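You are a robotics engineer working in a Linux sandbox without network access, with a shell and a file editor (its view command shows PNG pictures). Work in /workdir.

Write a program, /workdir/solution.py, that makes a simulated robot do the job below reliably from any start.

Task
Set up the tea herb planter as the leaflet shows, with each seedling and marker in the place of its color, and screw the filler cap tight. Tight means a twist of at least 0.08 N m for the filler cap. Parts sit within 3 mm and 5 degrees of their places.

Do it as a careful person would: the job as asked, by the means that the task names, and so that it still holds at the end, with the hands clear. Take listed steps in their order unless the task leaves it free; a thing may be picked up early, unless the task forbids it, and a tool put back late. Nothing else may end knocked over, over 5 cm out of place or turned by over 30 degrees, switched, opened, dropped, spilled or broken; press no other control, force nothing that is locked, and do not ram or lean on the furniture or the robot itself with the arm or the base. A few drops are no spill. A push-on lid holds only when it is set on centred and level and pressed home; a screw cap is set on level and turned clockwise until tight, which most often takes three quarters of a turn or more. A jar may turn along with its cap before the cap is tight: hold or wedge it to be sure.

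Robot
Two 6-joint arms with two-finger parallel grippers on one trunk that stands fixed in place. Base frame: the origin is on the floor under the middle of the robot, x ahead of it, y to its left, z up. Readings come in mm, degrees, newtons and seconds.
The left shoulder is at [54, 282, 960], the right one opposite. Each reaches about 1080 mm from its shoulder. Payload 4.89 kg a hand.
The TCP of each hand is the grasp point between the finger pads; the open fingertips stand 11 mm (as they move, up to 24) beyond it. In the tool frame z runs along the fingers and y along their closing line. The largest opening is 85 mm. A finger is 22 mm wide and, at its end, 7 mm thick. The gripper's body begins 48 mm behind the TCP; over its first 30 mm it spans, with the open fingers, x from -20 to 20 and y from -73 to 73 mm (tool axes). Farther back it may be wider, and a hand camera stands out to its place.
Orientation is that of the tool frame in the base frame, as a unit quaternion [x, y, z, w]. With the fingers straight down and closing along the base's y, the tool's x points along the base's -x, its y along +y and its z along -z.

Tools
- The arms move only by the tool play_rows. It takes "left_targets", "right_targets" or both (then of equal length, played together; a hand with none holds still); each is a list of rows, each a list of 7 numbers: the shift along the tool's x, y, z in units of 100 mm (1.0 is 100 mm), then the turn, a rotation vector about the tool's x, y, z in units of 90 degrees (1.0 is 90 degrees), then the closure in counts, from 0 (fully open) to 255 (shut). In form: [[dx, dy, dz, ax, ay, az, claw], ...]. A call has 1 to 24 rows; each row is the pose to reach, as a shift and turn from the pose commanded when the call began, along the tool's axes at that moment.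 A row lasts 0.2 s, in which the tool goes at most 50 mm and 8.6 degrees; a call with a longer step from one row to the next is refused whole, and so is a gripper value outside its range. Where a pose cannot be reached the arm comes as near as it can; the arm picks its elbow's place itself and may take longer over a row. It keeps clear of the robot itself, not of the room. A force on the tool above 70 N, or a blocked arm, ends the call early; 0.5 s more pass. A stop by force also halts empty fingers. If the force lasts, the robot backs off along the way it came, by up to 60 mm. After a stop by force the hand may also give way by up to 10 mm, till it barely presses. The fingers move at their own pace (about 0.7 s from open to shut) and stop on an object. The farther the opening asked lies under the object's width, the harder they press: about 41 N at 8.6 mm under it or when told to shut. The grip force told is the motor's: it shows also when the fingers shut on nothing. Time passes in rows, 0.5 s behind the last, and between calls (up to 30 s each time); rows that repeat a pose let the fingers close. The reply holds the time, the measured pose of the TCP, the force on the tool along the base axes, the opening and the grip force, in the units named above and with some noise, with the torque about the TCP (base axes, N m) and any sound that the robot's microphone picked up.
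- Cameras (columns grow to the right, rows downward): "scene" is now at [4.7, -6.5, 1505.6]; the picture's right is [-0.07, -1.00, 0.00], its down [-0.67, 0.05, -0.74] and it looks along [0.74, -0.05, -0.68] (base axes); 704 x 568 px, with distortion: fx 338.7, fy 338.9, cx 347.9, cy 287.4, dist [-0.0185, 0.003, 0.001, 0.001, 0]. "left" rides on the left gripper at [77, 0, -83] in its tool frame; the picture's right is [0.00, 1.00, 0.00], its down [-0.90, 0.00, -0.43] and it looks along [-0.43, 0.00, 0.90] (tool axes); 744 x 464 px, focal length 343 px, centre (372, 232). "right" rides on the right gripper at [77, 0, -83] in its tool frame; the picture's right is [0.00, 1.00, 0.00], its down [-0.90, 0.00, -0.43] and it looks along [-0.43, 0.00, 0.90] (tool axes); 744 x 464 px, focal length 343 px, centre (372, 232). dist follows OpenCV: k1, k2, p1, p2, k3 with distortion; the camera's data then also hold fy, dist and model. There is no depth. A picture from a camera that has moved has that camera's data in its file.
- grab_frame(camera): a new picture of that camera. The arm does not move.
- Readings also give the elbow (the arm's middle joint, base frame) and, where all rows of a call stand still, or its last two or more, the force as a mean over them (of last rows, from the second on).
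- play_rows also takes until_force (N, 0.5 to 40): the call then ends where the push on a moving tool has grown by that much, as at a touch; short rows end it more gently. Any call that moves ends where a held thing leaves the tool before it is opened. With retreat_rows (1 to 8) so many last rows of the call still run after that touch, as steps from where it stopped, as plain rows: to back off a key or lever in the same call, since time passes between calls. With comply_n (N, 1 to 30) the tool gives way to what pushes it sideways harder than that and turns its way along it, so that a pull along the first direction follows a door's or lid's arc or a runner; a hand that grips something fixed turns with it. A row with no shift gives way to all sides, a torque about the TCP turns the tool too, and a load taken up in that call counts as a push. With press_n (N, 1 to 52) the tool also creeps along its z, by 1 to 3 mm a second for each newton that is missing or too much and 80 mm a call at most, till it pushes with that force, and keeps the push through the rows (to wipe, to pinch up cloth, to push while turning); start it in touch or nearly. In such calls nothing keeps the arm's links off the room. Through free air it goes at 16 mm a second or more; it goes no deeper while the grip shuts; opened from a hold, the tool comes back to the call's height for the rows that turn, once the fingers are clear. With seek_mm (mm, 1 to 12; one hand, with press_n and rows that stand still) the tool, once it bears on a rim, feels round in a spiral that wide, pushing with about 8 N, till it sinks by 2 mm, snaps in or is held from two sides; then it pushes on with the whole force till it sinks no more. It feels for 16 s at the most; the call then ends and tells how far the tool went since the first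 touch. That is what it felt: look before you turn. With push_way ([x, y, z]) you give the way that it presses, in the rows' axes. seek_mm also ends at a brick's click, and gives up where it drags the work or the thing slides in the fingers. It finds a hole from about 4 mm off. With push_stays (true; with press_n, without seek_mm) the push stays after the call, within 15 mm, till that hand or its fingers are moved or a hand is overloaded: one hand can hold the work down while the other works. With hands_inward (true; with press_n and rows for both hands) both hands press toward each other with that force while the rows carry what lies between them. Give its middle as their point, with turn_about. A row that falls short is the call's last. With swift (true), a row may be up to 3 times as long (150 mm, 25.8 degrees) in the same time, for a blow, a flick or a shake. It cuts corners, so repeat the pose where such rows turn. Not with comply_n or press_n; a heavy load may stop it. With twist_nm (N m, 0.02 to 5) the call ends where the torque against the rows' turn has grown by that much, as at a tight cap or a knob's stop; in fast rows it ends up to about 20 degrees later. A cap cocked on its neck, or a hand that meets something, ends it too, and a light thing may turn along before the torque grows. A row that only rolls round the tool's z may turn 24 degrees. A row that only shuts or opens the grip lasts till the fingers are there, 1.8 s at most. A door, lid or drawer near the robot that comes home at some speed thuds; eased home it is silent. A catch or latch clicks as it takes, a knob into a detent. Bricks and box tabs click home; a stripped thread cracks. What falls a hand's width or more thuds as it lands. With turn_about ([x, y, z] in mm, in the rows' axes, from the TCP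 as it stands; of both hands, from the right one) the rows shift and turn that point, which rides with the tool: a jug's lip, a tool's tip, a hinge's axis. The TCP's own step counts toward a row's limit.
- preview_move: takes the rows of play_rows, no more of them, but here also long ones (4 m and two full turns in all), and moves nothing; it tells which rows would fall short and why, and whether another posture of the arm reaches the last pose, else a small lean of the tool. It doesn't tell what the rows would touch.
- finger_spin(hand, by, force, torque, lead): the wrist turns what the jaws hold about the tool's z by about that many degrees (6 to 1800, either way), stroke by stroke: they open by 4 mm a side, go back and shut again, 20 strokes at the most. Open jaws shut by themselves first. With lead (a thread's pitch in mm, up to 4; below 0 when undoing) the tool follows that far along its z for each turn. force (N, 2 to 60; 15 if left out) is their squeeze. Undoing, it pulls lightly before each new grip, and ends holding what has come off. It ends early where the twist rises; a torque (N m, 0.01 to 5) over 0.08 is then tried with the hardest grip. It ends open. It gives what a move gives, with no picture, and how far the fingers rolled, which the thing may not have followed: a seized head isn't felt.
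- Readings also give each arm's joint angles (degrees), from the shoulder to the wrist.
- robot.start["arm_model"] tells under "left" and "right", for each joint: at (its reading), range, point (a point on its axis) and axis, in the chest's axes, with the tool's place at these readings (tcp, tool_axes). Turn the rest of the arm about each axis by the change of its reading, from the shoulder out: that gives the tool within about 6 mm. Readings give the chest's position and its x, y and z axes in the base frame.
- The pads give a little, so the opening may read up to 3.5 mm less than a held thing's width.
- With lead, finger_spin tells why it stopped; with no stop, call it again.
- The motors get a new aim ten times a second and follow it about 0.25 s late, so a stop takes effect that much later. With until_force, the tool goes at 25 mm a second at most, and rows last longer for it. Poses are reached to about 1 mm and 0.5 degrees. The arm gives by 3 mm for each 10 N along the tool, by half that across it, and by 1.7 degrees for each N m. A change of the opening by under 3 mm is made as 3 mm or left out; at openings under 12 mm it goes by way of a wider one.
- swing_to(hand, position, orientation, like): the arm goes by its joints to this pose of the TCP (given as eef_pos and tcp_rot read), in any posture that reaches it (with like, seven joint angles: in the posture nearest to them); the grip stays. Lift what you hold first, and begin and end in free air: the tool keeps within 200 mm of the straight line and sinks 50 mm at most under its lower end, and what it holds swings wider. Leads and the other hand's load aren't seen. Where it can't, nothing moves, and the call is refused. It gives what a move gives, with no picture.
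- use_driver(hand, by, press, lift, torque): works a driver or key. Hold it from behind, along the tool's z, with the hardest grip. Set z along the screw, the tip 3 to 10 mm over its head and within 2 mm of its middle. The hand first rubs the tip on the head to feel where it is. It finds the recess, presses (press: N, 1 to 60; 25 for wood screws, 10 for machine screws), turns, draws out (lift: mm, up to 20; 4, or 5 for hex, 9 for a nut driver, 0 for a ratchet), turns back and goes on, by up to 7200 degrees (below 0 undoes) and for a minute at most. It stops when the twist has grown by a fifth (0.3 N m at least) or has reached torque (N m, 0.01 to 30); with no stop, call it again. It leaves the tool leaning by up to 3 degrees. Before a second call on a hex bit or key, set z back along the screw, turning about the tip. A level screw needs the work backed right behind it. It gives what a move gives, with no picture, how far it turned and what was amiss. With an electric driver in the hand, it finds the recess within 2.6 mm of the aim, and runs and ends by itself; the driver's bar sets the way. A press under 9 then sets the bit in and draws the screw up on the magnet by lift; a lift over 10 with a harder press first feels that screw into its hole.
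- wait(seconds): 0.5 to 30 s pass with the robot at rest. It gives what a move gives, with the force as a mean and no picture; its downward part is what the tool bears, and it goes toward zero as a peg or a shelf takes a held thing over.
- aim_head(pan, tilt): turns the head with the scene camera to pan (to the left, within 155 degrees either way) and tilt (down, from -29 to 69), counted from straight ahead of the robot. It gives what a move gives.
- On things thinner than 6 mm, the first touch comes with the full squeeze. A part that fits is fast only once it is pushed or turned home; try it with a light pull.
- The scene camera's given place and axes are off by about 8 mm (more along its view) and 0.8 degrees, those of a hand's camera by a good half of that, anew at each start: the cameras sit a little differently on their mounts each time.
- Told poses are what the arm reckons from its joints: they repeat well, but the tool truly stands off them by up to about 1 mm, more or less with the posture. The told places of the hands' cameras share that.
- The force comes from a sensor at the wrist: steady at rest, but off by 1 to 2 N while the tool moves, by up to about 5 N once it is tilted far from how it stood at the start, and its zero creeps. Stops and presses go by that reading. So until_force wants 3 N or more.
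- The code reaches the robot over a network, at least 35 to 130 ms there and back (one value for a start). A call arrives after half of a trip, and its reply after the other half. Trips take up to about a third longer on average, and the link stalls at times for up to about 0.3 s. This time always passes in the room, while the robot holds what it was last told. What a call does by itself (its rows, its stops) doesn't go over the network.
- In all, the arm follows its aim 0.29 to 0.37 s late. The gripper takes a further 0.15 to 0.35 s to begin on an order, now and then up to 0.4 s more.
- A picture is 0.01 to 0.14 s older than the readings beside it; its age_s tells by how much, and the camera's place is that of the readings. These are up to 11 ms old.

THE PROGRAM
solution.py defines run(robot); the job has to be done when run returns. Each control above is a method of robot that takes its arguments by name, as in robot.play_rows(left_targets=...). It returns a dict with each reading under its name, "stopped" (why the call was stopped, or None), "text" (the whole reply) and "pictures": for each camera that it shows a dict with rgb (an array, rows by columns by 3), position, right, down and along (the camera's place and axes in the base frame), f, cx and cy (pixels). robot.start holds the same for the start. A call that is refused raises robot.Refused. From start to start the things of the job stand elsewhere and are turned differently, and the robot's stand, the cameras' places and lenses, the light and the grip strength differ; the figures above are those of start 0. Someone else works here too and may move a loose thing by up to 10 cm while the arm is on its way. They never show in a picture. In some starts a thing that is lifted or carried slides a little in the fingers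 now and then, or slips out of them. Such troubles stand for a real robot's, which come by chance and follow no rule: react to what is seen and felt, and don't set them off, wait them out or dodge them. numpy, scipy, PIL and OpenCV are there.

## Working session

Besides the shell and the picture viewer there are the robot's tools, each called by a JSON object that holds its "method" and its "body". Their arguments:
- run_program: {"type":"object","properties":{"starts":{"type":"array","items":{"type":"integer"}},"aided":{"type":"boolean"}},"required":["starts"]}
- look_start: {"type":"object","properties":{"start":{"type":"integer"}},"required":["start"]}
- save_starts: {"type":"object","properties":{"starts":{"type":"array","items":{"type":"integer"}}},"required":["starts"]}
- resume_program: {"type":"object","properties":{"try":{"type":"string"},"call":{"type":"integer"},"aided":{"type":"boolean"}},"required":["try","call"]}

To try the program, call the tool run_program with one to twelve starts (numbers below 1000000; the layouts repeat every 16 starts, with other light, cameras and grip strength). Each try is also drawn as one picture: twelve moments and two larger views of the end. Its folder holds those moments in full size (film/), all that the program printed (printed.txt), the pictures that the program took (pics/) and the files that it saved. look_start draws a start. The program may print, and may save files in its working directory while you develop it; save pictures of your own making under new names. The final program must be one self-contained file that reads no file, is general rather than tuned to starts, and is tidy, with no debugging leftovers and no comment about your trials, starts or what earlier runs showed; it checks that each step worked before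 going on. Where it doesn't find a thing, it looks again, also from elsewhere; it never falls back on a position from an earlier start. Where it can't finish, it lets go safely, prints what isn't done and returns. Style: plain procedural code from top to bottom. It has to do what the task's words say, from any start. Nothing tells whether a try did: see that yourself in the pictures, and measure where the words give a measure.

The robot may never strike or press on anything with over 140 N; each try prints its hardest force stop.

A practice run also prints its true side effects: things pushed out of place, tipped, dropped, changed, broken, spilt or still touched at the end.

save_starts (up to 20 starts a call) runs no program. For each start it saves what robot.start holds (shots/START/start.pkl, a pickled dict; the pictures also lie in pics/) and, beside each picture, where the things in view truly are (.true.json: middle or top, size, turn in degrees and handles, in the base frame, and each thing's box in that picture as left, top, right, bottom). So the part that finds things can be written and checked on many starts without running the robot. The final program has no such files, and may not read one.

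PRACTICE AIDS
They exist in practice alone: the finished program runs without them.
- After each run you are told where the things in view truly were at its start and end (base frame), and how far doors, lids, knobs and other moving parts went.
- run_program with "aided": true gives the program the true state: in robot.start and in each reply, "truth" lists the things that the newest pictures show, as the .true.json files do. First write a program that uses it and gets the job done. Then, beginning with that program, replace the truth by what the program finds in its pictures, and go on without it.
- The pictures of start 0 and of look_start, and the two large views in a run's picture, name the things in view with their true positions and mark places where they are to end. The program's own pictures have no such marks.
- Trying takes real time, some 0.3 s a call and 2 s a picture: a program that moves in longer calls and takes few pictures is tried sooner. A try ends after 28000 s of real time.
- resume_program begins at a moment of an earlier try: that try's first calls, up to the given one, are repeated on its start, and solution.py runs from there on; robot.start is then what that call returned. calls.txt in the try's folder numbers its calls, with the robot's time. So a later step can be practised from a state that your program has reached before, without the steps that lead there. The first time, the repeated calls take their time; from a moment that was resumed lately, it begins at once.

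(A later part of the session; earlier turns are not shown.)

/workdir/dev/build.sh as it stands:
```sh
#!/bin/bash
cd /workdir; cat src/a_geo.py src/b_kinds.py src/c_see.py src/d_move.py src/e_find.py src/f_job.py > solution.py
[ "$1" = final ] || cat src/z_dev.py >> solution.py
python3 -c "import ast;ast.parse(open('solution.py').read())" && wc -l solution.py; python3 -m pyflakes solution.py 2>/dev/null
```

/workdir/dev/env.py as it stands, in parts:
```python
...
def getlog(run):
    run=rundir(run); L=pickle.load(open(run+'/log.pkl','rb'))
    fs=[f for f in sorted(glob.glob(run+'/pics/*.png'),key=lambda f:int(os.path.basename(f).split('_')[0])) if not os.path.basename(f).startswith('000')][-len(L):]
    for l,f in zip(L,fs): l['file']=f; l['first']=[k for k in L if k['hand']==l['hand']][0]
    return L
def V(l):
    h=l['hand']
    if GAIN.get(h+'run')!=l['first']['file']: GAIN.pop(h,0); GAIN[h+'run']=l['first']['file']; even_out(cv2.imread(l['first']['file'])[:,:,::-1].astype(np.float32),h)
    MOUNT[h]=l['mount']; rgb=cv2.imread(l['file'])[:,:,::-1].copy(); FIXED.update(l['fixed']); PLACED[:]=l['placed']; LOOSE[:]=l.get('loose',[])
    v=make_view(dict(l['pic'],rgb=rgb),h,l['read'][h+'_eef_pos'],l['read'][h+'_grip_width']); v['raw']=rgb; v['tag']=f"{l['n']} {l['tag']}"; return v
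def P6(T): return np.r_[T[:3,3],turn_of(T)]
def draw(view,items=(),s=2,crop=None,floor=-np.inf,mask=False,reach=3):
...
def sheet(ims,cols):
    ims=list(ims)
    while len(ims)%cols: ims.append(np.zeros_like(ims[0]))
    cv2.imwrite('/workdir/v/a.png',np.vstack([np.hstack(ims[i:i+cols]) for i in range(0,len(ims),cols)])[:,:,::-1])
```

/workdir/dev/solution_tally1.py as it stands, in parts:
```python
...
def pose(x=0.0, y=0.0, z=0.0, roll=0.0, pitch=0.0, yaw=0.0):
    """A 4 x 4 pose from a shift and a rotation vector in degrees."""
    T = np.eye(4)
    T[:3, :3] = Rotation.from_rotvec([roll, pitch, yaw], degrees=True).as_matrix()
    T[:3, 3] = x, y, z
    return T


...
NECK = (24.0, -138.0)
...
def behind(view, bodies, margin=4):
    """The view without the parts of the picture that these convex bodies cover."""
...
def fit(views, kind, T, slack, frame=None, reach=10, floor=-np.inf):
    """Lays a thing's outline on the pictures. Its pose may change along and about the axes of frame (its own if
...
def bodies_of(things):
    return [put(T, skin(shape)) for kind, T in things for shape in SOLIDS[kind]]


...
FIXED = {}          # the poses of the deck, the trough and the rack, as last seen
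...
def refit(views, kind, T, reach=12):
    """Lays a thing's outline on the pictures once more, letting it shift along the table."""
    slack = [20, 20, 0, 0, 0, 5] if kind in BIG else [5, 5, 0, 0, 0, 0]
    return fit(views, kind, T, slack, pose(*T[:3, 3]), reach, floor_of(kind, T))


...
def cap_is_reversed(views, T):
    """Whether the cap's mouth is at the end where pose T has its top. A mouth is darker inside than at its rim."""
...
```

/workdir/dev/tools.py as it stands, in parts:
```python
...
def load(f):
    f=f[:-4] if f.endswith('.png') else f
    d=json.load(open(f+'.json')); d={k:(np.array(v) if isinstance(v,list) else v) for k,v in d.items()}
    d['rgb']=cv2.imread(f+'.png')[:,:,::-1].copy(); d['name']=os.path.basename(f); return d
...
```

View /workdir/v/a.png

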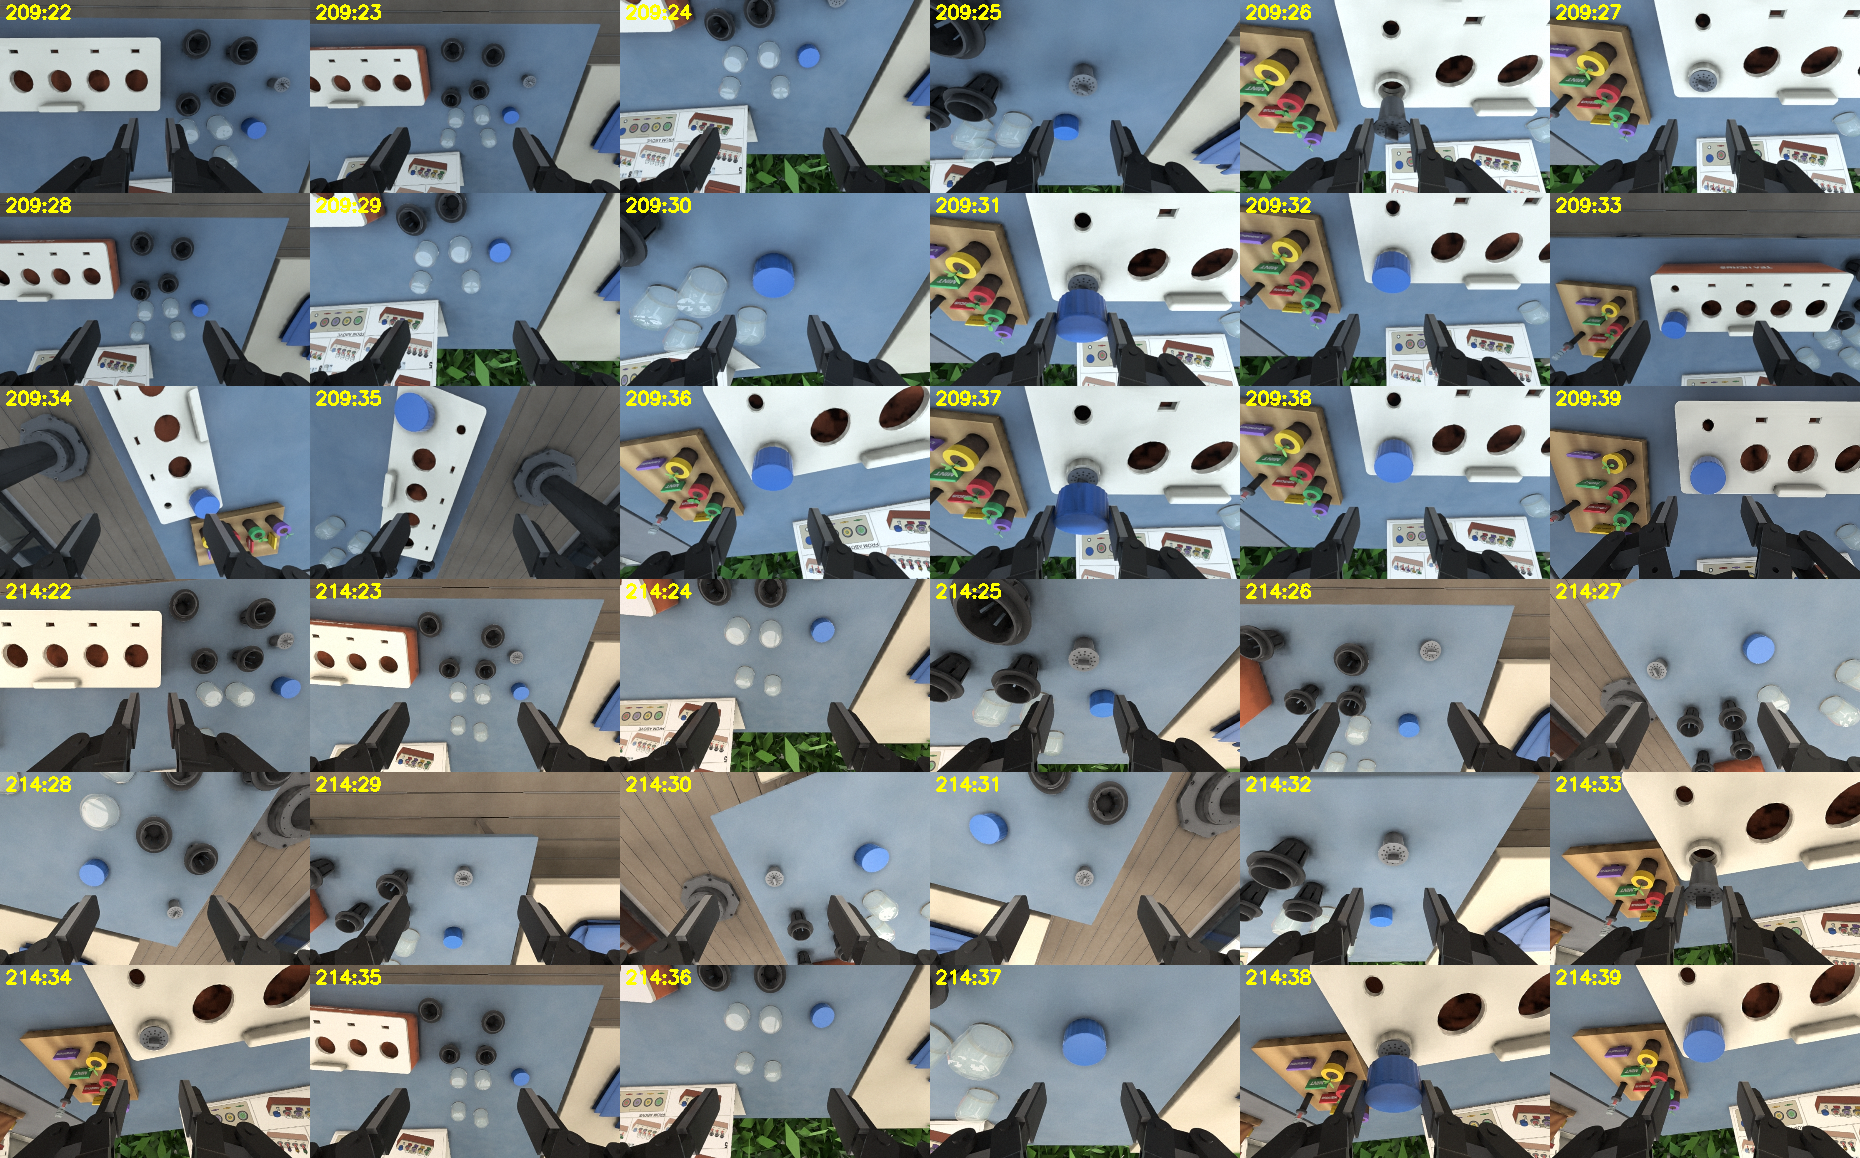

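```bash
cd /workdir; for d in runs/036_* runs/043_*; do echo $d; grep -E "sits cap|spin_cap" $d/trace.txt | cut -c1-110; done; cat dev/env.py; cat dev/exp.sh; cat dev/x7.py; cat dev/restore.py
```

```text
runs/036_start200
 216.6 refit sits cap share 0.86 moved [-0.8  0.3  0. ]
 301.2 spin_cap 714.0 z 857.8
runs/036_start201
 274.7 refit sits cap share 0.86 moved [-0.6  0.1  0. ]
 359.6 spin_cap 721.0 z 858.2
runs/036_start202
 256.7 refit sits cap share 0.85 moved [-0.8  0.1  0. ]
 341.0 spin_cap 707.0 z 856.9
runs/036_start203
 218.1 refit sits cap share 0.92 moved [-0.7  0.2  0. ]
 304.0 spin_cap 706.0 z 857.6
runs/036_start204
 212.9 refit sits cap share 0.88 moved [-0.6 -0.1  0. ]
 296.7 spin_cap 712.0 z 857.8
runs/036_start205
 218.8 refit sits cap share 0.87 moved [-0.6 -0.1  0. ]
 303.1 spin_cap 713.0 z 859.2
runs/036_start206
 207.4 refit sits cap share 0.90 moved [-0.8  0.   0. ]
 289.9 spin_cap 709.0 z 857.8
runs/036_start207
 240.6 refit sits cap share 0.90 moved [-0.2 -0.4  0. ]
 324.2 spin_cap 716.0 z 859.6
runs/043_start32
 762.5 refit sits cap share 0.90 moved [-0.4  0.1  0. ]
 844.3 spin_cap 726.0 z 857.0
runs/043_start35
 770.4 refit sits cap share 1.00 moved [0.2 0.2 0. ]
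 857.4 spin_cap 708.0 z 859.0
runs/043_start36
 863.5 refit sits cap share 0.85 moved [-0.8  0.2  0. ]
 949.0 spin_cap 722.0 z 860.4
import sys,pickle,time,warnings,os,glob
for f in ('a_geo','b_kinds','c_see','d_move','e_find','f_job'): exec(open(f'/workdir/src/{f}.py').read())
np.set_printoptions(precision=1,suppress=True,linewidth=180)
def rundir(r): return sorted(glob.glob(f'/workdir/runs/{r}*'))[0] if not os.path.isdir(str(r)) else r
def getlog(run):
    run=rundir(run); L=pickle.load(open(run+'/log.pkl','rb'))
    fs=[f for f in sorted(glob.glob(run+'/pics/*.png'),key=lambda f:int(os.path.basename(f).split('_')[0])) if not os.path.basename(f).startswith('000')][-len(L):]
    for l,f in zip(L,fs): l['file']=f; l['first']=[k for k in L if k['hand']==l['hand']][0]
    return L
def V(l):
    h=l['hand']
    if GAIN.get(h+'run')!=l['first']['file']: GAIN.pop(h,0); GAIN[h+'run']=l['first']['file']; even_out(cv2.imread(l['first']['file'])[:,:,::-1].astype(np.float32),h)
    MOUNT[h]=l['mount']; rgb=cv2.imread(l['file'])[:,:,::-1].copy(); FIXED.update(l['fixed']); PLACED[:]=l['placed']; LOOSE[:]=l.get('loose',[])
    v=make_view(dict(l['pic'],rgb=rgb),h,l['read'][h+'_eef_pos'],l['read'][h+'_grip_width']); v['raw']=rgb; v['tag']=f"{l['n']} {l['tag']}"; return v
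def P6(T): return np.r_[T[:3,3],turn_of(T)]
def draw(view,items=(),s=2,crop=None,floor=-np.inf,mask=False,reach=3):
    im=view['raw'].copy()
    if mask:
        e=cv2.morphologyEx(view['free'],cv2.MORPH_GRADIENT,np.ones((2,2)))>0; im[e]=(0,255,255)
    im=cv2.resize(im,None,fx=s,fy=s,interpolation=cv2.INTER_CUBIC if s>1 else cv2.INTER_AREA)
    for kind,T in items:
        for u,v in (match(view,kind,T,reach,floor)[1]+.5)*s-.5: cv2.circle(im,(int(u*16),int(v*16)),20,(0,255,0),-1,cv2.LINE_AA,4)
        for _,uv,n,_ in outline(view,kind,T,floor):
            for u,v in (uv+.5)*s-.5:
                if abs(u)<1e4 and abs(v)<1e4: cv2.circle(im,(int(u*16),int(v*16)),14,(255,0,0),-1,cv2.LINE_AA,4)
    if crop is not None:
        if np.isscalar(crop):
            c=project(view,put(items[0][1],SHAPES[items[0][0]][0][0].mean(0)[None]))[0]
            im=cv2.getRectSubPix(im,(int(crop*s),int(crop*s)),(float(c[0]*s),float(c[1]*s)))
        else: im=im[int(crop[1]*s):int(crop[1]*s)+int((crop[3]-crop[1])*s),int(crop[0]*s):int(crop[0]*s)+int((crop[2]-crop[0])*s)].copy()
    cv2.putText(im,view.get('tag',''),(4,14),0,0.5,(255,255,0),1)
    return im
def sheet(ims,cols):
    ims=list(ims)
    while len(ims)%cols: ims.append(np.zeros_like(ims[0]))
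    cv2.imwrite('/workdir/v/a.png',np.vstack([np.hstack(ims[i:i+cols]) for i in range(0,len(ims),cols)])[:,:,::-1])
#!/bin/bash
# exp.sh file: build with hooks, then replace real_run by the experiment
cd /workdir; dev/build.sh >/dev/null; cat $1 >> solution.py; python3 -m pyflakes solution.py 2>/dev/null | grep -v redefin

DEV['drop'] = dict(strainer=1, cap=1, seedling=4, marker=4, gauge=1)
def place_all(robot, parts):
    later = []
    for k, (kind, seat) in enumerate(parts + parts):
        if k >= len(parts) and k - len(parts) not in later: continue
        try:
            place(robot, kind, seat)
        except Trouble as t:
            note('TROUBLE', str(t)[:90])
            if 'hand did not' in str(t): raise
            clear_hands(robot); DEV['dropped'] = None
            if k < len(parts) and 'nowhere' not in str(t): later.append(k)
            else:
                KIT[home_of(kind)].remove(kind)
                if kind == 'cap': DEV['nocap'] = 1
real_screw = screw_cap_tight
def screw_cap_tight(robot):
    if not DEV.get('nocap'): real_screw(robot)
def restore(robot, run, n):
    L = pickle.load(open(f'/workdir/runs/{run}/log.pkl', 'rb'))[:n + 1]
    for l in L: MOUNT[l['hand']] = l['mount']; OPENING[l['hand']] = round(l['read'][l['hand'] + '_grip_width'])
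    FIXED.update(L[-1]['fixed']); PLACED[:] = L[-1]['placed']; LOOSE[:] = L[-1]['loose']; READINGS.update(robot.start)
    return L
```

```bash
cd /workdir; dev/build.sh
```

```text
1475 solution.py
```

{"method": "run_program", "body": {"starts": [209,218,219,220,221,222,223,224,225,226,227,228]}}

```text
start 209: the program ran to its end; ended at 1164 s after 625 calls; force stops 0; side effects: none; picture: runs/045_start209/film.png
truly, at the start (base frame, mm): planter trough middle [941.0, -66.0, 776.0], turned -99.0 degrees; planter deck middle [744.0, -58.0, 758.0], turned -89.0 degrees; filler strainer middle [785.0, 389.0, 760.0], turned -124.0 degrees; net pot middle [705.0, 193.0, 766.0], turned -76.0 degrees; net pot middle [717.0, 286.0, 766.0], turned -77.0 degrees; net pot middle [828.0, 185.0, 766.0], turned -85.0 degrees; net pot middle [805.0, 257.0, 766.0], turned -90.0 degrees; mint seedling middle [902.0, -354.0, 784.0], turned -96.0 degrees; chamomile seedling middle [790.0, -343.0, 784.0], turned -96.0 degrees; lavender seedling middle [957.0, -359.0, 784.0], turned -96.0 degrees; hibiscus seedling middle [846.0, -348.0, 784.0], turned -96.0 degrees; seedling dome middle [904.0, 194.0, 763.0], turned -82.0 degrees; seedling dome middle [893.0, 271.0, 763.0], turned -93.0 degrees; seedling dome middle [982.0, 166.0, 763.0], turned -80.0 degrees; seedling dome middle [980.0, 297.0, 763.0], turned -117.0 degrees; mint marker middle [839.0, -411.0, 767.0], turned -96.0 degrees
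truly, at the end (base frame, mm): planter trough middle [767.0, -57.0, 776.0], turned -90.0 degrees; planter deck middle [768.0, -58.0, 822.0], turned -90.0 degrees; net pot middle [777.0, -60.0, 807.0], turned 0.0 degrees; net pot middle [776.0, 78.0, 807.0], turned -33.0 degrees; net pot middle [776.0, -129.0, 807.0], turned -100.0 degrees; net pot middle [776.0, 9.0, 807.0], turned -135.0 degrees; mint seedling middle [776.0, 78.0, 823.0], turned -90.0 degrees; chamomile seedling middle [777.0, 9.0, 823.0], turned -91.0 degrees; lavender seedling middle [777.0, -58.0, 823.0], turned -90.0 degrees; hibiscus seedling middle [777.0, -127.0, 823.0], turned -90.0 degrees; seedling dome middle [777.0, -129.0, 847.0], turned -66.0 degrees; seedling dome middle [777.0, 8.0, 847.0], turned -139.0 degrees; seedling dome middle [777.0, -60.0, 847.0], turned -124.0 degrees; seedling dome middle [776.0, 77.0, 847.0], turned -163.0 degrees; mint marker middle [723.0, 78.0, 820.0], turned -90.0 degrees; chamomile marker middle [724.0, 10.0, 820.0], turned -90.0 degrees
placed 19 cpu 55 367s not taken pot; 472s found pot [795 184 740 0 0]

start 218: the program ran to its end; ended at 1049 s after 571 calls; force stops 0; side effects: none; picture: runs/045_start218/film.png
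truly, at the start (base frame, mm): planter trough middle [955.0, -48.0, 776.0], turned -92.0 degrees; planter deck middle [776.0, -52.0, 758.0], turned -93.0 degrees; filler strainer middle [755.0, 370.0, 760.0], turned -110.0 degrees; net pot middle [717.0, 186.0, 766.0], turned -103.0 degrees; net pot middle [714.0, 298.0, 766.0], turned -84.0 degrees; net pot middle [805.0, 198.0, 766.0], turned -91.0 degrees; net pot middle [810.0, 273.0, 766.0], turned -90.0 degrees; mint seedling middle [831.0, -296.0, 784.0], turned -86.0 degrees; chamomile seedling middle [719.0, -303.0, 784.0], turned -86.0 degrees; lavender seedling middle [887.0, -292.0, 784.0], turned -86.0 degrees; hibiscus seedling middle [775.0, -300.0, 784.0], turned -86.0 degrees; seedling dome middle [882.0, 197.0, 763.0], turned -86.0 degrees; seedling dome middle [885.0, 291.0, 763.0], turned -100.0 degrees; seedling dome middle [951.0, 182.0, 763.0], turned -86.0 degrees; seedling dome middle [1034.0, 243.0, 763.0], turned -110.0 degrees; mint marker middle [779.0, -363.0, 767.0], turned -86.0 degrees
truly, at the end (base frame, mm): planter trough middle [778.0, -50.0, 776.0], turned -93.0 degrees; planter deck middle [779.0, -51.0, 822.0], turned -93.0 degrees; net pot middle [784.0, -122.0, 807.0], turned -120.0 degrees; net pot middle [793.0, 85.0, 807.0], turned -41.0 degrees; net pot middle [787.0, -52.0, 807.0], turned -63.0 degrees; net pot middle [790.0, 16.0, 807.0], turned -47.0 degrees; mint seedling middle [794.0, 85.0, 823.0], turned -93.0 degrees; chamomile seedling middle [791.0, 16.0, 823.0], turned -92.0 degrees; lavender seedling middle [788.0, -53.0, 823.0], turned -92.0 degrees; hibiscus seedling middle [784.0, -121.0, 823.0], turned -93.0 degrees; seedling dome middle [784.0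, -122.0, 847.0], turned -134.0 degrees; seedling dome middle [790.0, 16.0, 847.0], turned -58.0 degrees; seedling dome middle [787.0, -53.0, 847.0], turned -133.0 degrees; seedling dome middle [793.0, 85.0, 847.0], turned 157.0 degrees; mint marker middle [741.0, 87.0, 820.0], turned -93.0 degrees; chamomile marker middle [738.0, 19.0, 820.0], turned -92.0 degrees
placed 19 cpu 27

start 219: the program ran to its end; ended at 1048 s after 566 calls; force stops 0; side effects: none; picture: runs/045_start219/film.png
truly, at the start (base frame, mm): planter trough middle [952.0, -57.0, 776.0], turned -98.0 degrees; planter deck middle [775.0, -56.0, 758.0], turned -90.0 degrees; filler strainer middle [814.0, 372.0, 760.0], turned -80.0 degrees; net pot middle [723.0, 182.0, 766.0], turned -106.0 degrees; net pot middle [709.0, 277.0, 766.0], turned -124.0 degrees; net pot middle [810.0, 177.0, 766.0], turned -92.0 degrees; net pot middle [811.0, 273.0, 766.0], turned -94.0 degrees; mint seedling middle [873.0, -347.0, 784.0], turned -63.0 degrees; chamomile seedling middle [774.0, -398.0, 784.0], turned -63.0 degrees; lavender seedling middle [923.0, -322.0, 784.0], turned -63.0 degrees; hibiscus seedling middle [824.0, -373.0, 784.0], turned -63.0 degrees; seedling dome middle [903.0, 180.0, 763.0], turned -98.0 degrees; seedling dome middle [892.0, 305.0, 763.0], turned -64.0 degrees; seedling dome middle [1061.0, 185.0, 763.0], turned -102.0 degrees; seedling dome middle [1006.0, 282.0, 763.0], turned -54.0 degrees; mint marker middle [852.0, -429.0, 767.0], turned -63.0 degrees
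truly, at the end (base frame, mm): planter trough middle [777.0, -54.0, 776.0], turned -90.0 degrees; planter deck middle [778.0, -54.0, 822.0], turned -90.0 degrees; net pot middle [786.0, -55.0, 807.0], turned -107.0 degrees; net pot middle [786.0, 84.0, 807.0], turned -169.0 degrees; net pot middle [787.0, -124.0, 807.0], turned -78.0 degrees; net pot middle [786.0, 14.0, 807.0], turned -139.0 degrees; mint seedling middle [786.0, 83.0, 823.0], turned -60.0 degrees; chamomile seedling middle [786.0, 16.0, 823.0], turned -60.0 degrees; lavender seedling middle [786.0, -54.0, 823.0], turned -61.0 degrees; hibiscus seedling middle [786.0, -123.0, 823.0], turned -60.0 degrees; seedling dome middle [787.0, -124.0, 847.0], turned -129.0 degrees; seedling dome middle [786.0, 15.0, 847.0], turned -18.0 degrees; seedling dome middle [786.0, -54.0, 847.0], turned -133.0 degrees; seedling dome middle [786.0, 83.0, 847.0], turned -100.0 degrees; mint marker middle [733.0, 83.0, 820.0], turned -90.0 degrees; chamomile marker middle [733.0, 15.0, 820.0], turned -90.0 degrees
placed 19 cpu 26

start 220: the program ran to its end; ended at 1079 s after 573 calls; force stops 0; side effects: none; picture: runs/045_start220/film.png
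truly, at the start (base frame, mm): planter trough middle [934.0, -64.0, 776.0], turned -95.0 degrees; planter deck middle [761.0, -47.0, 758.0], turned -89.0 degrees; filler strainer middle [785.0, 372.0, 760.0], turned -104.0 degrees; net pot middle [722.0, 177.0, 766.0], turned -92.0 degrees; net pot middle [704.0, 317.0, 766.0], turned -101.0 degrees; net pot middle [803.0, 198.0, 766.0], turned -100.0 degrees; net pot middle [810.0, 273.0, 766.0], turned -90.0 degrees; mint seedling middle [890.0, -325.0, 784.0], turned -71.0 degrees; chamomile seedling middle [784.0, -361.0, 784.0], turned -71.0 degrees; lavender seedling middle [943.0, -307.0, 784.0], turned -71.0 degrees; hibiscus seedling middle [837.0, -343.0, 784.0], turned -71.0 degrees; seedling dome middle [887.0, 198.0, 763.0], turned -87.0 degrees; seedling dome middle [886.0, 287.0, 763.0], turned -86.0 degrees; seedling dome middle [1063.0, 182.0, 763.0], turned -64.0 degrees; seedling dome middle [1010.0, 292.0, 763.0], turned -92.0 degrees; mint marker middle [857.0, -403.0, 767.0], turned -71.0 degrees
truly, at the end (base frame, mm): planter trough middle [765.0, -46.0, 776.0], turned -89.0 degrees; planter deck middle [766.0, -46.0, 822.0], turned -89.0 degrees; net pot middle [775.0, -116.0, 807.0], turned -63.0 degrees; net pot middle [773.0, 91.0, 807.0], turned -146.0 degrees; net pot middle [774.0, -48.0, 807.0], turned -99.0 degrees; net pot middle [773.0, 22.0, 807.0], turned -134.0 degrees; mint seedling middle [774.0, 91.0, 823.0], turned -75.0 degrees; chamomile seedling middle [773.0, 21.0, 823.0], turned -75.0 degrees; lavender seedling middle [775.0, -48.0, 823.0], turned -75.0 degrees; hibiscus seedling middle [776.0, -116.0, 823.0], turned -75.0 degrees; seedling dome middle [774.0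, -115.0, 847.0], turned -116.0 degrees; seedling dome middle [774.0, -48.0, 847.0], turned -130.0 degrees; seedling dome middle [773.0, 22.0, 847.0], turned -153.0 degrees; seedling dome middle [773.0, 91.0, 847.0], turned -137.0 degrees; mint marker middle [721.0, 90.0, 820.0], turned -90.0 degrees; chamomile marker middle [721.0, 22.0, 820.0], turned -90.0 degrees
placed 19 cpu 26

start 221: the program ran to its end; ended at 1086 s after 575 calls; force stops 0; side effects: none; picture: runs/045_start221/film.png
truly, at the start (base frame, mm): planter trough middle [961.0, -79.0, 776.0], turned -91.0 degrees; planter deck middle [765.0, -59.0, 758.0], turned -92.0 degrees; filler strainer middle [780.0, 363.0, 760.0], turned -122.0 degrees; net pot middle [734.0, 199.0, 766.0], turned -88.0 degrees; net pot middle [730.0, 288.0, 766.0], turned -80.0 degrees; net pot middle [807.0, 192.0, 766.0], turned -89.0 degrees; net pot middle [810.0, 273.0, 766.0], turned -90.0 degrees; mint seedling middle [856.0, -337.0, 784.0], turned -93.0 degrees; chamomile seedling middle [744.0, -332.0, 784.0], turned -93.0 degrees; lavender seedling middle [912.0, -340.0, 784.0], turned -93.0 degrees; hibiscus seedling middle [800.0, -334.0, 784.0], turned -93.0 degrees; seedling dome middle [900.0, 172.0, 763.0], turned -75.0 degrees; seedling dome middle [884.0, 257.0, 763.0], turned -72.0 degrees; seedling dome middle [1034.0, 160.0, 763.0], turned -65.0 degrees; seedling dome middle [1016.0, 270.0, 763.0], turned -91.0 degrees; mint marker middle [797.0, -397.0, 767.0], turned -93.0 degrees
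truly, at the end (base frame, mm): planter trough middle [767.0, -58.0, 776.0], turned -92.0 degrees; planter deck middle [767.0, -58.0, 822.0], turned -92.0 degrees; net pot middle [775.0, -60.0, 807.0], turned -56.0 degrees; net pot middle [780.0, 78.0, 807.0], turned -36.0 degrees; net pot middle [773.0, -129.0, 807.0], turned -121.0 degrees; net pot middle [778.0, 8.0, 807.0], turned -47.0 degrees; mint seedling middle [781.0, 80.0, 823.0], turned -92.0 degrees; chamomile seedling middle [778.0, 8.0, 823.0], turned -92.0 degrees; lavender seedling middle [776.0, -59.0, 823.0], turned -92.0 degrees; hibiscus seedling middle [773.0, -129.0, 823.0], turned -92.0 degrees; seedling dome middle [773.0, -129.0, 847.0], turned -108.0 degrees; seedling dome middle [775.0, -59.0, 847.0], turned -119.0 degrees; seedling dome middle [778.0, 8.0, 847.0], turned -172.0 degrees; seedling dome middle [780.0, 79.0, 847.0], turned -138.0 degrees; mint marker middle [728.0, 80.0, 820.0], turned -92.0 degrees; chamomile marker middle [726.0, 11.0, 820.0], turned -92.0 degrees
placed 19 cpu 27

start 222: the program ran to its end; ended at 1036 s after 576 calls; force stops 0; side effects: none; picture: runs/045_start222/film.png
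truly, at the start (base frame, mm): planter trough middle [952.0, -68.0, 776.0], turned -91.0 degrees; planter deck middle [760.0, -42.0, 758.0], turned -92.0 degrees; filler strainer middle [769.0, 366.0, 760.0], turned -103.0 degrees; net pot middle [727.0, 189.0, 766.0], turned -108.0 degrees; net pot middle [730.0, 282.0, 766.0], turned -77.0 degrees; net pot middle [814.0, 185.0, 766.0], turned -92.0 degrees; net pot middle [821.0, 276.0, 766.0], turned -87.0 degrees; mint seedling middle [864.0, -334.0, 784.0], turned -73.0 degrees; chamomile seedling middle [757.0, -367.0, 784.0], turned -73.0 degrees; lavender seedling middle [917.0, -318.0, 784.0], turned -73.0 degrees; hibiscus seedling middle [810.0, -351.0, 784.0], turned -73.0 degrees; seedling dome middle [888.0, 172.0, 763.0], turned -94.0 degrees; seedling dome middle [896.0, 249.0, 763.0], turned -94.0 degrees; seedling dome middle [975.0, 160.0, 763.0], turned -96.0 degrees; seedling dome middle [1036.0, 305.0, 763.0], turned -77.0 degrees; mint marker middle [829.0, -411.0, 767.0], turned -73.0 degrees
truly, at the end (base frame, mm): planter trough middle [769.0, -41.0, 776.0], turned -91.0 degrees; planter deck middle [769.0, -41.0, 822.0], turned -90.0 degrees; net pot middle [777.0, -42.0, 807.0], turned -34.0 degrees; net pot middle [778.0, 96.0, 807.0], turned -33.0 degrees; net pot middle [777.0, -111.0, 807.0], turned -63.0 degrees; net pot middle [778.0, 26.0, 807.0], turned -42.0 degrees; mint seedling middle [778.0, 96.0, 823.0], turned -75.0 degrees; chamomile seedling middle [778.0, 28.0, 823.0], turned -76.0 degrees; lavender seedling middle [778.0, -43.0, 823.0], turned -75.0 degrees; hibiscus seedling middle [776.0, -112.0, 823.0], turned -76.0 degrees; seedling dome middle [777.0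, -111.0, 847.0], turned 176.0 degrees; seedling dome middle [778.0, 27.0, 847.0], turned -49.0 degrees; seedling dome middle [777.0, -42.0, 847.0], turned -142.0 degrees; seedling dome middle [779.0, 97.0, 847.0], turned -168.0 degrees; mint marker middle [726.0, 96.0, 820.0], turned -90.0 degrees; chamomile marker middle [726.0, 28.0, 820.0], turned -90.0 degrees
placed 19 cpu 27

start 223: the program ran to its end; ended at 1125 s after 600 calls; force stops 0; side effects: none; picture: runs/045_start223/film.png
truly, at the start (base frame, mm): planter trough middle [926.0, -47.0, 776.0], turned -89.0 degrees; planter deck middle [769.0, -57.0, 758.0], turned -89.0 degrees; filler strainer middle [814.0, 389.0, 760.0], turned -75.0 degrees; net pot middle [705.0, 183.0, 766.0], turned -94.0 degrees; net pot middle [716.0, 324.0, 766.0], turned -104.0 degrees; net pot middle [793.0, 177.0, 766.0], turned -84.0 degrees; net pot middle [799.0, 262.0, 766.0], turned -97.0 degrees; mint seedling middle [865.0, -329.0, 784.0], turned -102.0 degrees; chamomile seedling middle [756.0, -305.0, 784.0], turned -102.0 degrees; lavender seedling middle [920.0, -342.0, 784.0], turned -102.0 degrees; hibiscus seedling middle [810.0, -317.0, 784.0], turned -102.0 degrees; seedling dome middle [905.0, 201.0, 763.0], turned -92.0 degrees; seedling dome middle [888.0, 284.0, 763.0], turned -112.0 degrees; seedling dome middle [1019.0, 181.0, 763.0], turned -74.0 degrees; seedling dome middle [1054.0, 280.0, 763.0], turned -113.0 degrees; mint marker middle [797.0, -379.0, 767.0], turned -102.0 degrees
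truly, at the end (base frame, mm): planter trough middle [771.0, -55.0, 776.0], turned -89.0 degrees; planter deck middle [771.0, -55.0, 822.0], turned -89.0 degrees; net pot middle [779.0, -56.0, 807.0], turned -108.0 degrees; net pot middle [776.0, 82.0, 807.0], turned -147.0 degrees; net pot middle [780.0, -124.0, 807.0], turned -67.0 degrees; net pot middle [778.0, 13.0, 807.0], turned -141.0 degrees; mint seedling middle [778.0, 81.0, 823.0], turned -104.0 degrees; chamomile seedling middle [778.0, 12.0, 823.0], turned -104.0 degrees; lavender seedling middle [780.0, -55.0, 823.0], turned -104.0 degrees; hibiscus seedling middle [782.0, -125.0, 823.0], turned -103.0 degrees; seedling dome middle [781.0, -124.0, 847.0], turned -121.0 degrees; seedling dome middle [778.0, 13.0, 847.0], turned -155.0 degrees; seedling dome middle [779.0, -55.0, 847.0], turned -89.0 degrees; seedling dome middle [776.0, 82.0, 847.0], turned 144.0 degrees; mint marker middle [725.0, 81.0, 820.0], turned -89.0 degrees; chamomile marker middle [726.0, 12.0, 820.0], turned -88.0 degrees
placed 19 cpu 33 770s not taken dome; 808s found dome [867 233 740 0 0]

start 224: the program ran to its end; ended at 1036 s after 576 calls; force stops 0; side effects: none; picture: runs/045_start224/film.png
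truly, at the start (base frame, mm): planter trough middle [953.0, -47.0, 776.0], turned -91.0 degrees; planter deck middle [746.0, -75.0, 758.0], turned -89.0 degrees; filler strainer middle [765.0, 356.0, 760.0], turned -127.0 degrees; net pot middle [720.0, 181.0, 766.0], turned -98.0 degrees; net pot middle [706.0, 289.0, 766.0], turned -87.0 degrees; net pot middle [800.0, 172.0, 766.0], turned -100.0 degrees; net pot middle [790.0, 263.0, 766.0], turned -92.0 degrees; mint seedling middle [840.0, -329.0, 784.0], turned -95.0 degrees; chamomile seedling middle [728.0, -319.0, 784.0], turned -95.0 degrees; lavender seedling middle [895.0, -333.0, 784.0], turned -95.0 degrees; hibiscus seedling middle [784.0, -324.0, 784.0], turned -95.0 degrees; seedling dome middle [891.0, 197.0, 763.0], turned -98.0 degrees; seedling dome middle [891.0, 294.0, 763.0], turned -85.0 degrees; seedling dome middle [1013.0, 182.0, 763.0], turned -112.0 degrees; seedling dome middle [1034.0, 302.0, 763.0], turned -89.0 degrees; mint marker middle [779.0, -387.0, 767.0], turned -95.0 degrees
truly, at the end (base frame, mm): planter trough middle [767.0, -74.0, 776.0], turned -90.0 degrees; planter deck middle [768.0, -74.0, 822.0], turned -90.0 degrees; net pot middle [776.0, -75.0, 807.0], turned -69.0 degrees; net pot middle [776.0, 63.0, 807.0], turned -131.0 degrees; net pot middle [776.0, -143.0, 807.0], turned -115.0 degrees; net pot middle [776.0, -7.0, 807.0], turned -48.0 degrees; mint seedling middle [776.0, 63.0, 823.0], turned -90.0 degrees; chamomile seedling middle [775.0, -6.0, 823.0], turned -90.0 degrees; lavender seedling middle [776.0, -73.0, 823.0], turned -90.0 degrees; hibiscus seedling middle [777.0, -143.0, 823.0], turned -90.0 degrees; seedling dome middle [775.0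, -143.0, 847.0], turned -129.0 degrees; seedling dome middle [776.0, -7.0, 847.0], turned -129.0 degrees; seedling dome middle [775.0, -75.0, 847.0], turned -127.0 degrees; seedling dome middle [776.0, 63.0, 847.0], turned -178.0 degrees; mint marker middle [724.0, 63.0, 820.0], turned -90.0 degrees; chamomile marker middle [724.0, -7.0, 820.0], turned -90.0 degrees
placed 19 cpu 27

start 225: the program ran to its end; ended at 1087 s after 575 calls; force stops 0; side effects: none; picture: runs/045_start225/film.png
truly, at the start (base frame, mm): planter trough middle [941.0, -65.0, 776.0], turned -99.0 degrees; planter deck middle [744.0, -58.0, 758.0], turned -89.0 degrees; filler strainer middle [785.0, 389.0, 760.0], turned -124.0 degrees; net pot middle [705.0, 193.0, 766.0], turned -76.0 degrees; net pot middle [717.0, 287.0, 766.0], turned -77.0 degrees; net pot middle [828.0, 185.0, 766.0], turned -85.0 degrees; net pot middle [805.0, 258.0, 766.0], turned -90.0 degrees; mint seedling middle [902.0, -354.0, 784.0], turned -96.0 degrees; chamomile seedling middle [790.0, -342.0, 784.0], turned -96.0 degrees; lavender seedling middle [957.0, -359.0, 784.0], turned -96.0 degrees; hibiscus seedling middle [846.0, -348.0, 784.0], turned -96.0 degrees; seedling dome middle [903.0, 195.0, 763.0], turned -82.0 degrees; seedling dome middle [893.0, 271.0, 763.0], turned -93.0 degrees; seedling dome middle [982.0, 167.0, 763.0], turned -80.0 degrees; seedling dome middle [980.0, 297.0, 763.0], turned -117.0 degrees; mint marker middle [840.0, -411.0, 767.0], turned -96.0 degrees
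truly, at the end (base frame, mm): planter trough middle [766.0, -56.0, 776.0], turned -90.0 degrees; planter deck middle [767.0, -55.0, 822.0], turned -90.0 degrees; net pot middle [776.0, -56.0, 807.0], turned -106.0 degrees; net pot middle [775.0, 81.0, 807.0], turned -122.0 degrees; net pot middle [776.0, -125.0, 807.0], turned -85.0 degrees; net pot middle [774.0, 13.0, 807.0], turned -135.0 degrees; mint seedling middle [776.0, 81.0, 823.0], turned -89.0 degrees; chamomile seedling middle [776.0, 12.0, 823.0], turned -90.0 degrees; lavender seedling middle [777.0, -57.0, 823.0], turned -90.0 degrees; hibiscus seedling middle [778.0, -126.0, 823.0], turned -90.0 degrees; seedling dome middle [776.0, -125.0, 847.0], turned -66.0 degrees; seedling dome middle [774.0, 13.0, 847.0], turned -139.0 degrees; seedling dome middle [776.0, -56.0, 847.0], turned -124.0 degrees; seedling dome middle [775.0, 81.0, 847.0], turned -162.0 degrees; mint marker middle [723.0, 81.0, 820.0], turned -90.0 degrees; chamomile marker middle [723.0, 13.0, 820.0], turned -89.0 degrees
placed 19 cpu 27

start 226: the program ran to its end; ended at 1129 s after 599 calls; force stops 0; side effects: none; picture: runs/045_start226/film.png
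truly, at the start (base frame, mm): planter trough middle [952.0, -75.0, 776.0], turned -92.0 degrees; planter deck middle [772.0, -53.0, 758.0], turned -96.0 degrees; filler strainer middle [819.0, 335.0, 760.0], turned -101.0 degrees; net pot middle [719.0, 181.0, 766.0], turned -96.0 degrees; net pot middle [722.0, 313.0, 766.0], turned -99.0 degrees; net pot middle [803.0, 180.0, 766.0], turned -91.0 degrees; net pot middle [810.0, 273.0, 766.0], turned -90.0 degrees; mint seedling middle [858.0, -330.0, 784.0], turned -91.0 degrees; chamomile seedling middle [746.0, -328.0, 784.0], turned -91.0 degrees; lavender seedling middle [914.0, -331.0, 784.0], turned -91.0 degrees; hibiscus seedling middle [802.0, -329.0, 784.0], turned -91.0 degrees; seedling dome middle [904.0, 160.0, 763.0], turned -83.0 degrees; seedling dome middle [881.0, 236.0, 763.0], turned -98.0 degrees; seedling dome middle [1031.0, 157.0, 763.0], turned -80.0 degrees; seedling dome middle [955.0, 296.0, 763.0], turned -92.0 degrees; mint marker middle [801.0, -392.0, 767.0], turned -91.0 degrees
truly, at the end (base frame, mm): planter trough middle [773.0, -52.0, 776.0], turned -96.0 degrees; planter deck middle [773.0, -52.0, 822.0], turned -96.0 degrees; net pot middle [781.0, -53.0, 807.0], turned -42.0 degrees; net pot middle [796.0, 84.0, 807.0], turned -61.0 degrees; net pot middle [773.0, -122.0, 807.0], turned -83.0 degrees; net pot middle [789.0, 15.0, 807.0], turned -48.0 degrees; mint seedling middle [797.0, 85.0, 823.0], turned -96.0 degrees; chamomile seedling middle [790.0, 15.0, 823.0], turned -96.0 degrees; lavender seedling middle [782.0, -52.0, 823.0], turned -96.0 degrees; hibiscus seedling middle [774.0, -122.0, 823.0], turned -82.0 degrees; seedling dome middle [772.0,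 -121.0, 847.0], turned 178.0 degrees; seedling dome middle [781.0, -53.0, 847.0], turned -150.0 degrees; seedling dome middle [789.0, 15.0, 847.0], turned -175.0 degrees; seedling dome middle [796.0, 85.0, 847.0], turned -144.0 degrees; mint marker middle [744.0, 89.0, 820.0], turned -96.0 degrees; chamomile marker middle [737.0, 21.0, 820.0], turned -96.0 degrees
placed 19 cpu 39 416s fell left [802.9, 186.1, 821.1]; 459s found pot [809 248 741 0 0]

start 227: the program ran to its end; ended at 1112 s after 598 calls; force stops 0; side effects: none; picture: runs/045_start227/film.png
truly, at the start (base frame, mm): planter trough middle [952.0, -38.0, 776.0], turned -90.0 degrees; planter deck middle [778.0, -63.0, 758.0], turned -94.0 degrees; filler strainer middle [867.0, 387.0, 760.0], turned -97.0 degrees; net pot middle [733.0, 184.0, 766.0], turned -98.0 degrees; net pot middle [724.0, 284.0, 766.0], turned -93.0 degrees; net pot middle [822.0, 193.0, 766.0], turned -89.0 degrees; net pot middle [796.0, 277.0, 766.0], turned -92.0 degrees; mint seedling middle [858.0, -349.0, 784.0], turned -72.0 degrees; chamomile seedling middle [751.0, -383.0, 784.0], turned -72.0 degrees; lavender seedling middle [911.0, -332.0, 784.0], turned -72.0 degrees; hibiscus seedling middle [804.0, -366.0, 784.0], turned -72.0 degrees; seedling dome middle [897.0, 199.0, 763.0], turned -101.0 degrees; seedling dome middle [894.0, 295.0, 763.0], turned -83.0 degrees; seedling dome middle [1074.0, 179.0, 763.0], turned -108.0 degrees; seedling dome middle [1011.0, 261.0, 763.0], turned -86.0 degrees; mint marker middle [824.0, -426.0, 767.0], turned -72.0 degrees
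truly, at the end (base frame, mm): planter trough middle [779.0, -60.0, 776.0], turned -94.0 degrees; planter deck middle [779.0, -60.0, 822.0], turned -94.0 degrees; net pot middle [782.0, -130.0, 807.0], turned -133.0 degrees; net pot middle [797.0, 75.0, 807.0], turned -52.0 degrees; net pot middle [788.0, -62.0, 807.0], turned -63.0 degrees; net pot middle [792.0, 7.0, 807.0], turned -51.0 degrees; mint seedling middle [798.0, 76.0, 823.0], turned -79.0 degrees; chamomile seedling middle [793.0, 7.0, 823.0], turned -79.0 degrees; lavender seedling middle [789.0, -62.0, 823.0], turned -79.0 degrees; hibiscus seedling middle [783.0, -130.0, 823.0], turned -64.0 degrees; seedling dome middle [783.0, -131.0, 847.0], turned -135.0 degrees; seedling dome middle [788.0, -62.0, 847.0], turned -130.0 degrees; seedling dome middle [792.0, 6.0, 847.0], turned 157.0 degrees; seedling dome middle [797.0, 76.0, 847.0], turned -135.0 degrees; mint marker middle [745.0, 79.0, 820.0], turned -94.0 degrees; chamomile marker middle [741.0, 11.0, 820.0], turned -94.0 degrees
placed 19 cpu 41 323s not taken pot; 365s found pot [692 191 741 0 0]

start 228: the program ran to its end; ended at 996 s after 565 calls; force stops 0; side effects: none; picture: runs/045_start228/film.png
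truly, at the start (base frame, mm): planter trough middle [964.0, -69.0, 776.0], turned -101.0 degrees; planter deck middle [751.0, -72.0, 758.0], turned -85.0 degrees; filler strainer middle [799.0, 328.0, 760.0], turned -92.0 degrees; net pot middle [701.0, 175.0, 766.0], turned -85.0 degrees; net pot middle [716.0, 280.0, 766.0], turned -74.0 degrees; net pot middle [783.0, 176.0, 766.0], turned -57.0 degrees; net pot middle [831.0, 257.0, 766.0], turned -89.0 degrees; mint seedling middle [849.0, -341.0, 784.0], turned -100.0 degrees; chamomile seedling middle [738.0, -322.0, 784.0], turned -100.0 degrees; lavender seedling middle [904.0, -351.0, 784.0], turned -100.0 degrees; hibiscus seedling middle [794.0, -332.0, 784.0], turned -100.0 degrees; seedling dome middle [901.0, 199.0, 763.0], turned -96.0 degrees; seedling dome middle [905.0, 273.0, 763.0], turned -86.0 degrees; seedling dome middle [1006.0, 172.0, 763.0], turned -78.0 degrees; seedling dome middle [1030.0, 265.0, 763.0], turned -56.0 degrees; mint marker middle [783.0, -394.0, 767.0], turned -100.0 degrees
truly, at the end (base frame, mm): planter trough middle [765.0, -71.0, 776.0], turned -86.0 degrees; planter deck middle [766.0, -71.0, 822.0], turned -86.0 degrees; net pot middle [774.0, -70.0, 807.0], turned -110.0 degrees; net pot middle [763.0, 66.0, 807.0], turned -115.0 degrees; net pot middle [778.0, -140.0, 807.0], turned -67.0 degrees; net pot middle [768.0, -3.0, 807.0], turned -129.0 degrees; mint seedling middle [763.0, 66.0, 823.0], turned -101.0 degrees; chamomile seedling middle [769.0, -3.0, 823.0], turned -100.0 degrees; lavender seedling middle [775.0, -71.0, 823.0], turned -100.0 degrees; hibiscus seedling middle [779.0, -141.0, 823.0], turned -116.0 degrees; seedling dome middle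 [779.0, -140.0, 847.0], turned -167.0 degrees; seedling dome middle [769.0, -3.0, 847.0], turned -127.0 degrees; seedling dome middle [774.0, -71.0, 847.0], turned -104.0 degrees; seedling dome middle [764.0, 66.0, 847.0], turned -141.0 degrees; mint marker middle [712.0, 62.0, 820.0], turned -86.0 degrees; chamomile marker middle [717.0, -6.0, 820.0], turned -86.0 degrees
placed 19 cpu 26
```

```bash
cd /workdir; cp dev/solution_tally1.py solution.py
sed -n '/not taken pot/,/found pot/p' runs/045_start209/trace.txt | cut -c1-170; grep -B8 "not taken pot" runs/045_start209/trace.txt | cut -c1-200
cat > dev/t31.py <<'EOF'
exec(open('dev/env.py').read())
L=getlog('045_start209')
ls=[l for l in L if 'cap' in l['tag']]
for l in ls: print(l['n'],l['tag'],l['file'])
l=[l for l in ls if l['tag'].startswith('place')][-1]
import json
ims=[]
ps=sorted(glob.glob('runs/044_start209/pics/*.png'))[3:]
for f in (l['file'],ps[32],ps[38]):
    j=json.load(open(f[:-4]+'.json')); j0=json.load(open(l['file'][:-4]+'.json'))
    m=dict(l,file=f,pic={k:np.array(v) if isinstance(v,list) else v for k,v in j.items()})
    m['read']=dict(l['read']); m['read']['left_eef_pos']=np.array(l['read']['left_eef_pos'])+np.array(j['position'])-j0['position']
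    v=V(m); T=l['goal']
    d,s=fit([behind(v,bodies_of([('cap',T)]))],'deck',FIXED['deck'],[8,8,.5,.05,.05,2],reach=12); T=d@pose(*NECK,9)
    seen,share=refit([v],'cap',T,6); free,sh2=fit([v],'cap',T,[5,5,5,10,10,0],reach=6)
    print(P6(d),(seen-T)[:3,3],share,cap_is_reversed([v],seen),P6(inv(T)@free),sh2)
    ims.append(draw(v,[('cap',seen)],s=3,crop=180))
sheet(ims,3)
EOF
python3 dev/t31.py
```

```text
 367.4 NOTE not taken pot
 370.1 look 43 left hunt:pot w 85.3 gf 0.0
 374.3 look 44 left hunt:pot w 85.3 gf 0.1
 382.3 look 45 left hunt:pot w 85.3 gf 0.1
 382.3 colour_spots ([793.4 182.9 764.5] [829.  209.2 746.8] [832.2 153.6 747.1] [780.6 142.  839.9])
 382.3 any_pose pot point [793.4 182.9 764.5] -> [795 184 740   0   0] 0.71
 382.3 any_pose pot point [829.  209.2 746.8] -> [795 184 737   0   0] 0.79
 382.3 any_pose pot point [832.2 153.6 747.1] -> [795 184 737   0   0] 0.79
 382.3 any_pose pot point [780.6 142.  839.9] -> [806 135 755  74 104] 0.16
 396.8 look 46 left hunt:pot w 85.3 gf 0.0
 400.9 look 47 left hunt:pot w 85.3 gf 0.1
 409.0 look 48 left hunt:pot w 85.3 gf 0.1
 409.0 colour_spots ([792.2 187.7 754.2] [797.2 156.8 789.6] [821.8 207.7 778.3] [772.2 239.5 746.8])
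 409.0 any_pose pot point [852.2 173.6 767.1] -> [818 194 749  36 -85] 0.10
 416.1 look 49 left hunt:pot w 85.3 gf 0.1
 420.3 look 50 left hunt:pot w 85.3 gf 0.1
 428.3 look 51 left hunt:pot w 85.3 gf 0.1
 428.3 colour_spots ([793.4 181.  754.3] [795.5 158.7 795.3] [805.7 214.1 777.7] [769.  226.7 745.7])
 428.3 any_pose pot point [849.  229.2 766.8] -> [787 264 766  56 -42] 0.18
 435.6 look 52 left hunt:pot w 85.3 gf 0.0
 439.7 look 53 left hunt:pot w 85.3 gf 0.1
 447.7 look 54 left hunt:pot w 85.3 gf 0.1
 447.7 colour_spots ([800.  182.5 754. ] [768.9 195.8 778. ] [794.2 152.2 800.9] [779.7 141.2 842.7])
 447.7 any_pose pot point [800.  182.5 754. ] -> [794 184 740   0   0] 0.72
 447.7 any_pose pot point [768.9 195.8 778. ] -> [794 184 740   0   0] 0.73
 447.7 any_pose pot point [794.2 152.2 800.9] -> [795 184 738   0   0] 0.82
 447.7 any_pose pot point [779.7 141.2 842.7] -> [797 136 755  74  93] 0.18
 459.8 look 55 left hunt:pot w 85.3 gf 0.1
 463.9 look 56 left hunt:pot w 85.3 gf 0.1
 472.0 look 57 left hunt:pot w 85.3 gf 0.1
 472.0 colour_spots ([794.4 183.1 754.1] [793.9 155.1 796.6] [809.3 212.6 777.8] [692.4  85.9 844.3])
 472.0 any_pose pot point [793.9 155.1 796.6] -> [795 184 740   0   0] 0.83
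 472.0 NOTE found pot [795 184 740   0   0]
 350.3 survey potp716,286 potp805,257 potp705,193 domd903,196 domd979,296 domd981,166 domd892,270
 350.3 next_move pot at [705 193 740   0   0] left w39 [0. 0.] -> [ 775  -59  778    0 -132] [30.  0.]
 352.3 set_fingers left 58 -> 58.5 gf 0.1
 355.8 look 42 left take:pot w 58.5 gf 0.1
 355.8 refit take pot share 0.95 moved [-0.5 -0.3  0. ]
 362.4 play left ['until_force'] z 807.1 of 806.9 F [-0.3, 0.2, -0.4] 
 363.9 set_fingers left 36 -> 36.4 gf 0.1
 365.4 set_fingers left 58 -> 58.5 gf 0.1
 367.4 NOTE not taken pot
30 take:cap /workdir/runs/045_start209/pics/134_left.png
31 bring:cap /workdir/runs/045_start209/pics/144_left.png
32 place:cap /workdir/runs/045_start209/pics/154_left.png
33 screw_cap_tight /workdir/runs/045_start209/pics/162_right.png
34 screw_cap_tight /workdir/runs/045_start209/pics/170_right.png
[766.  -57.9 817.1   0.   -0.    0.7] [-0.8 -0.   0. ] 0.8983050847457628 False [ 1.2 -0.1 -2.  -0.1 -2.5  0. ] 0.84375
[765.9 -56.8 817.7   0.   -0.    0.9] [ 4.1 -1.7  0. ] 0.9827586206896551 False [ 3.8 -1.1 -0.5  2.4  4.2  0. ] 0.9230769230769231
[765.5 -55.9 817.2   0.   -0.    0.9] [-0.8 -0.   0. ] 0.9137931034482759 False [ 1.1  0.1 -1.9  0.3 -2.9 -0. ] 0.8846153846153846
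```

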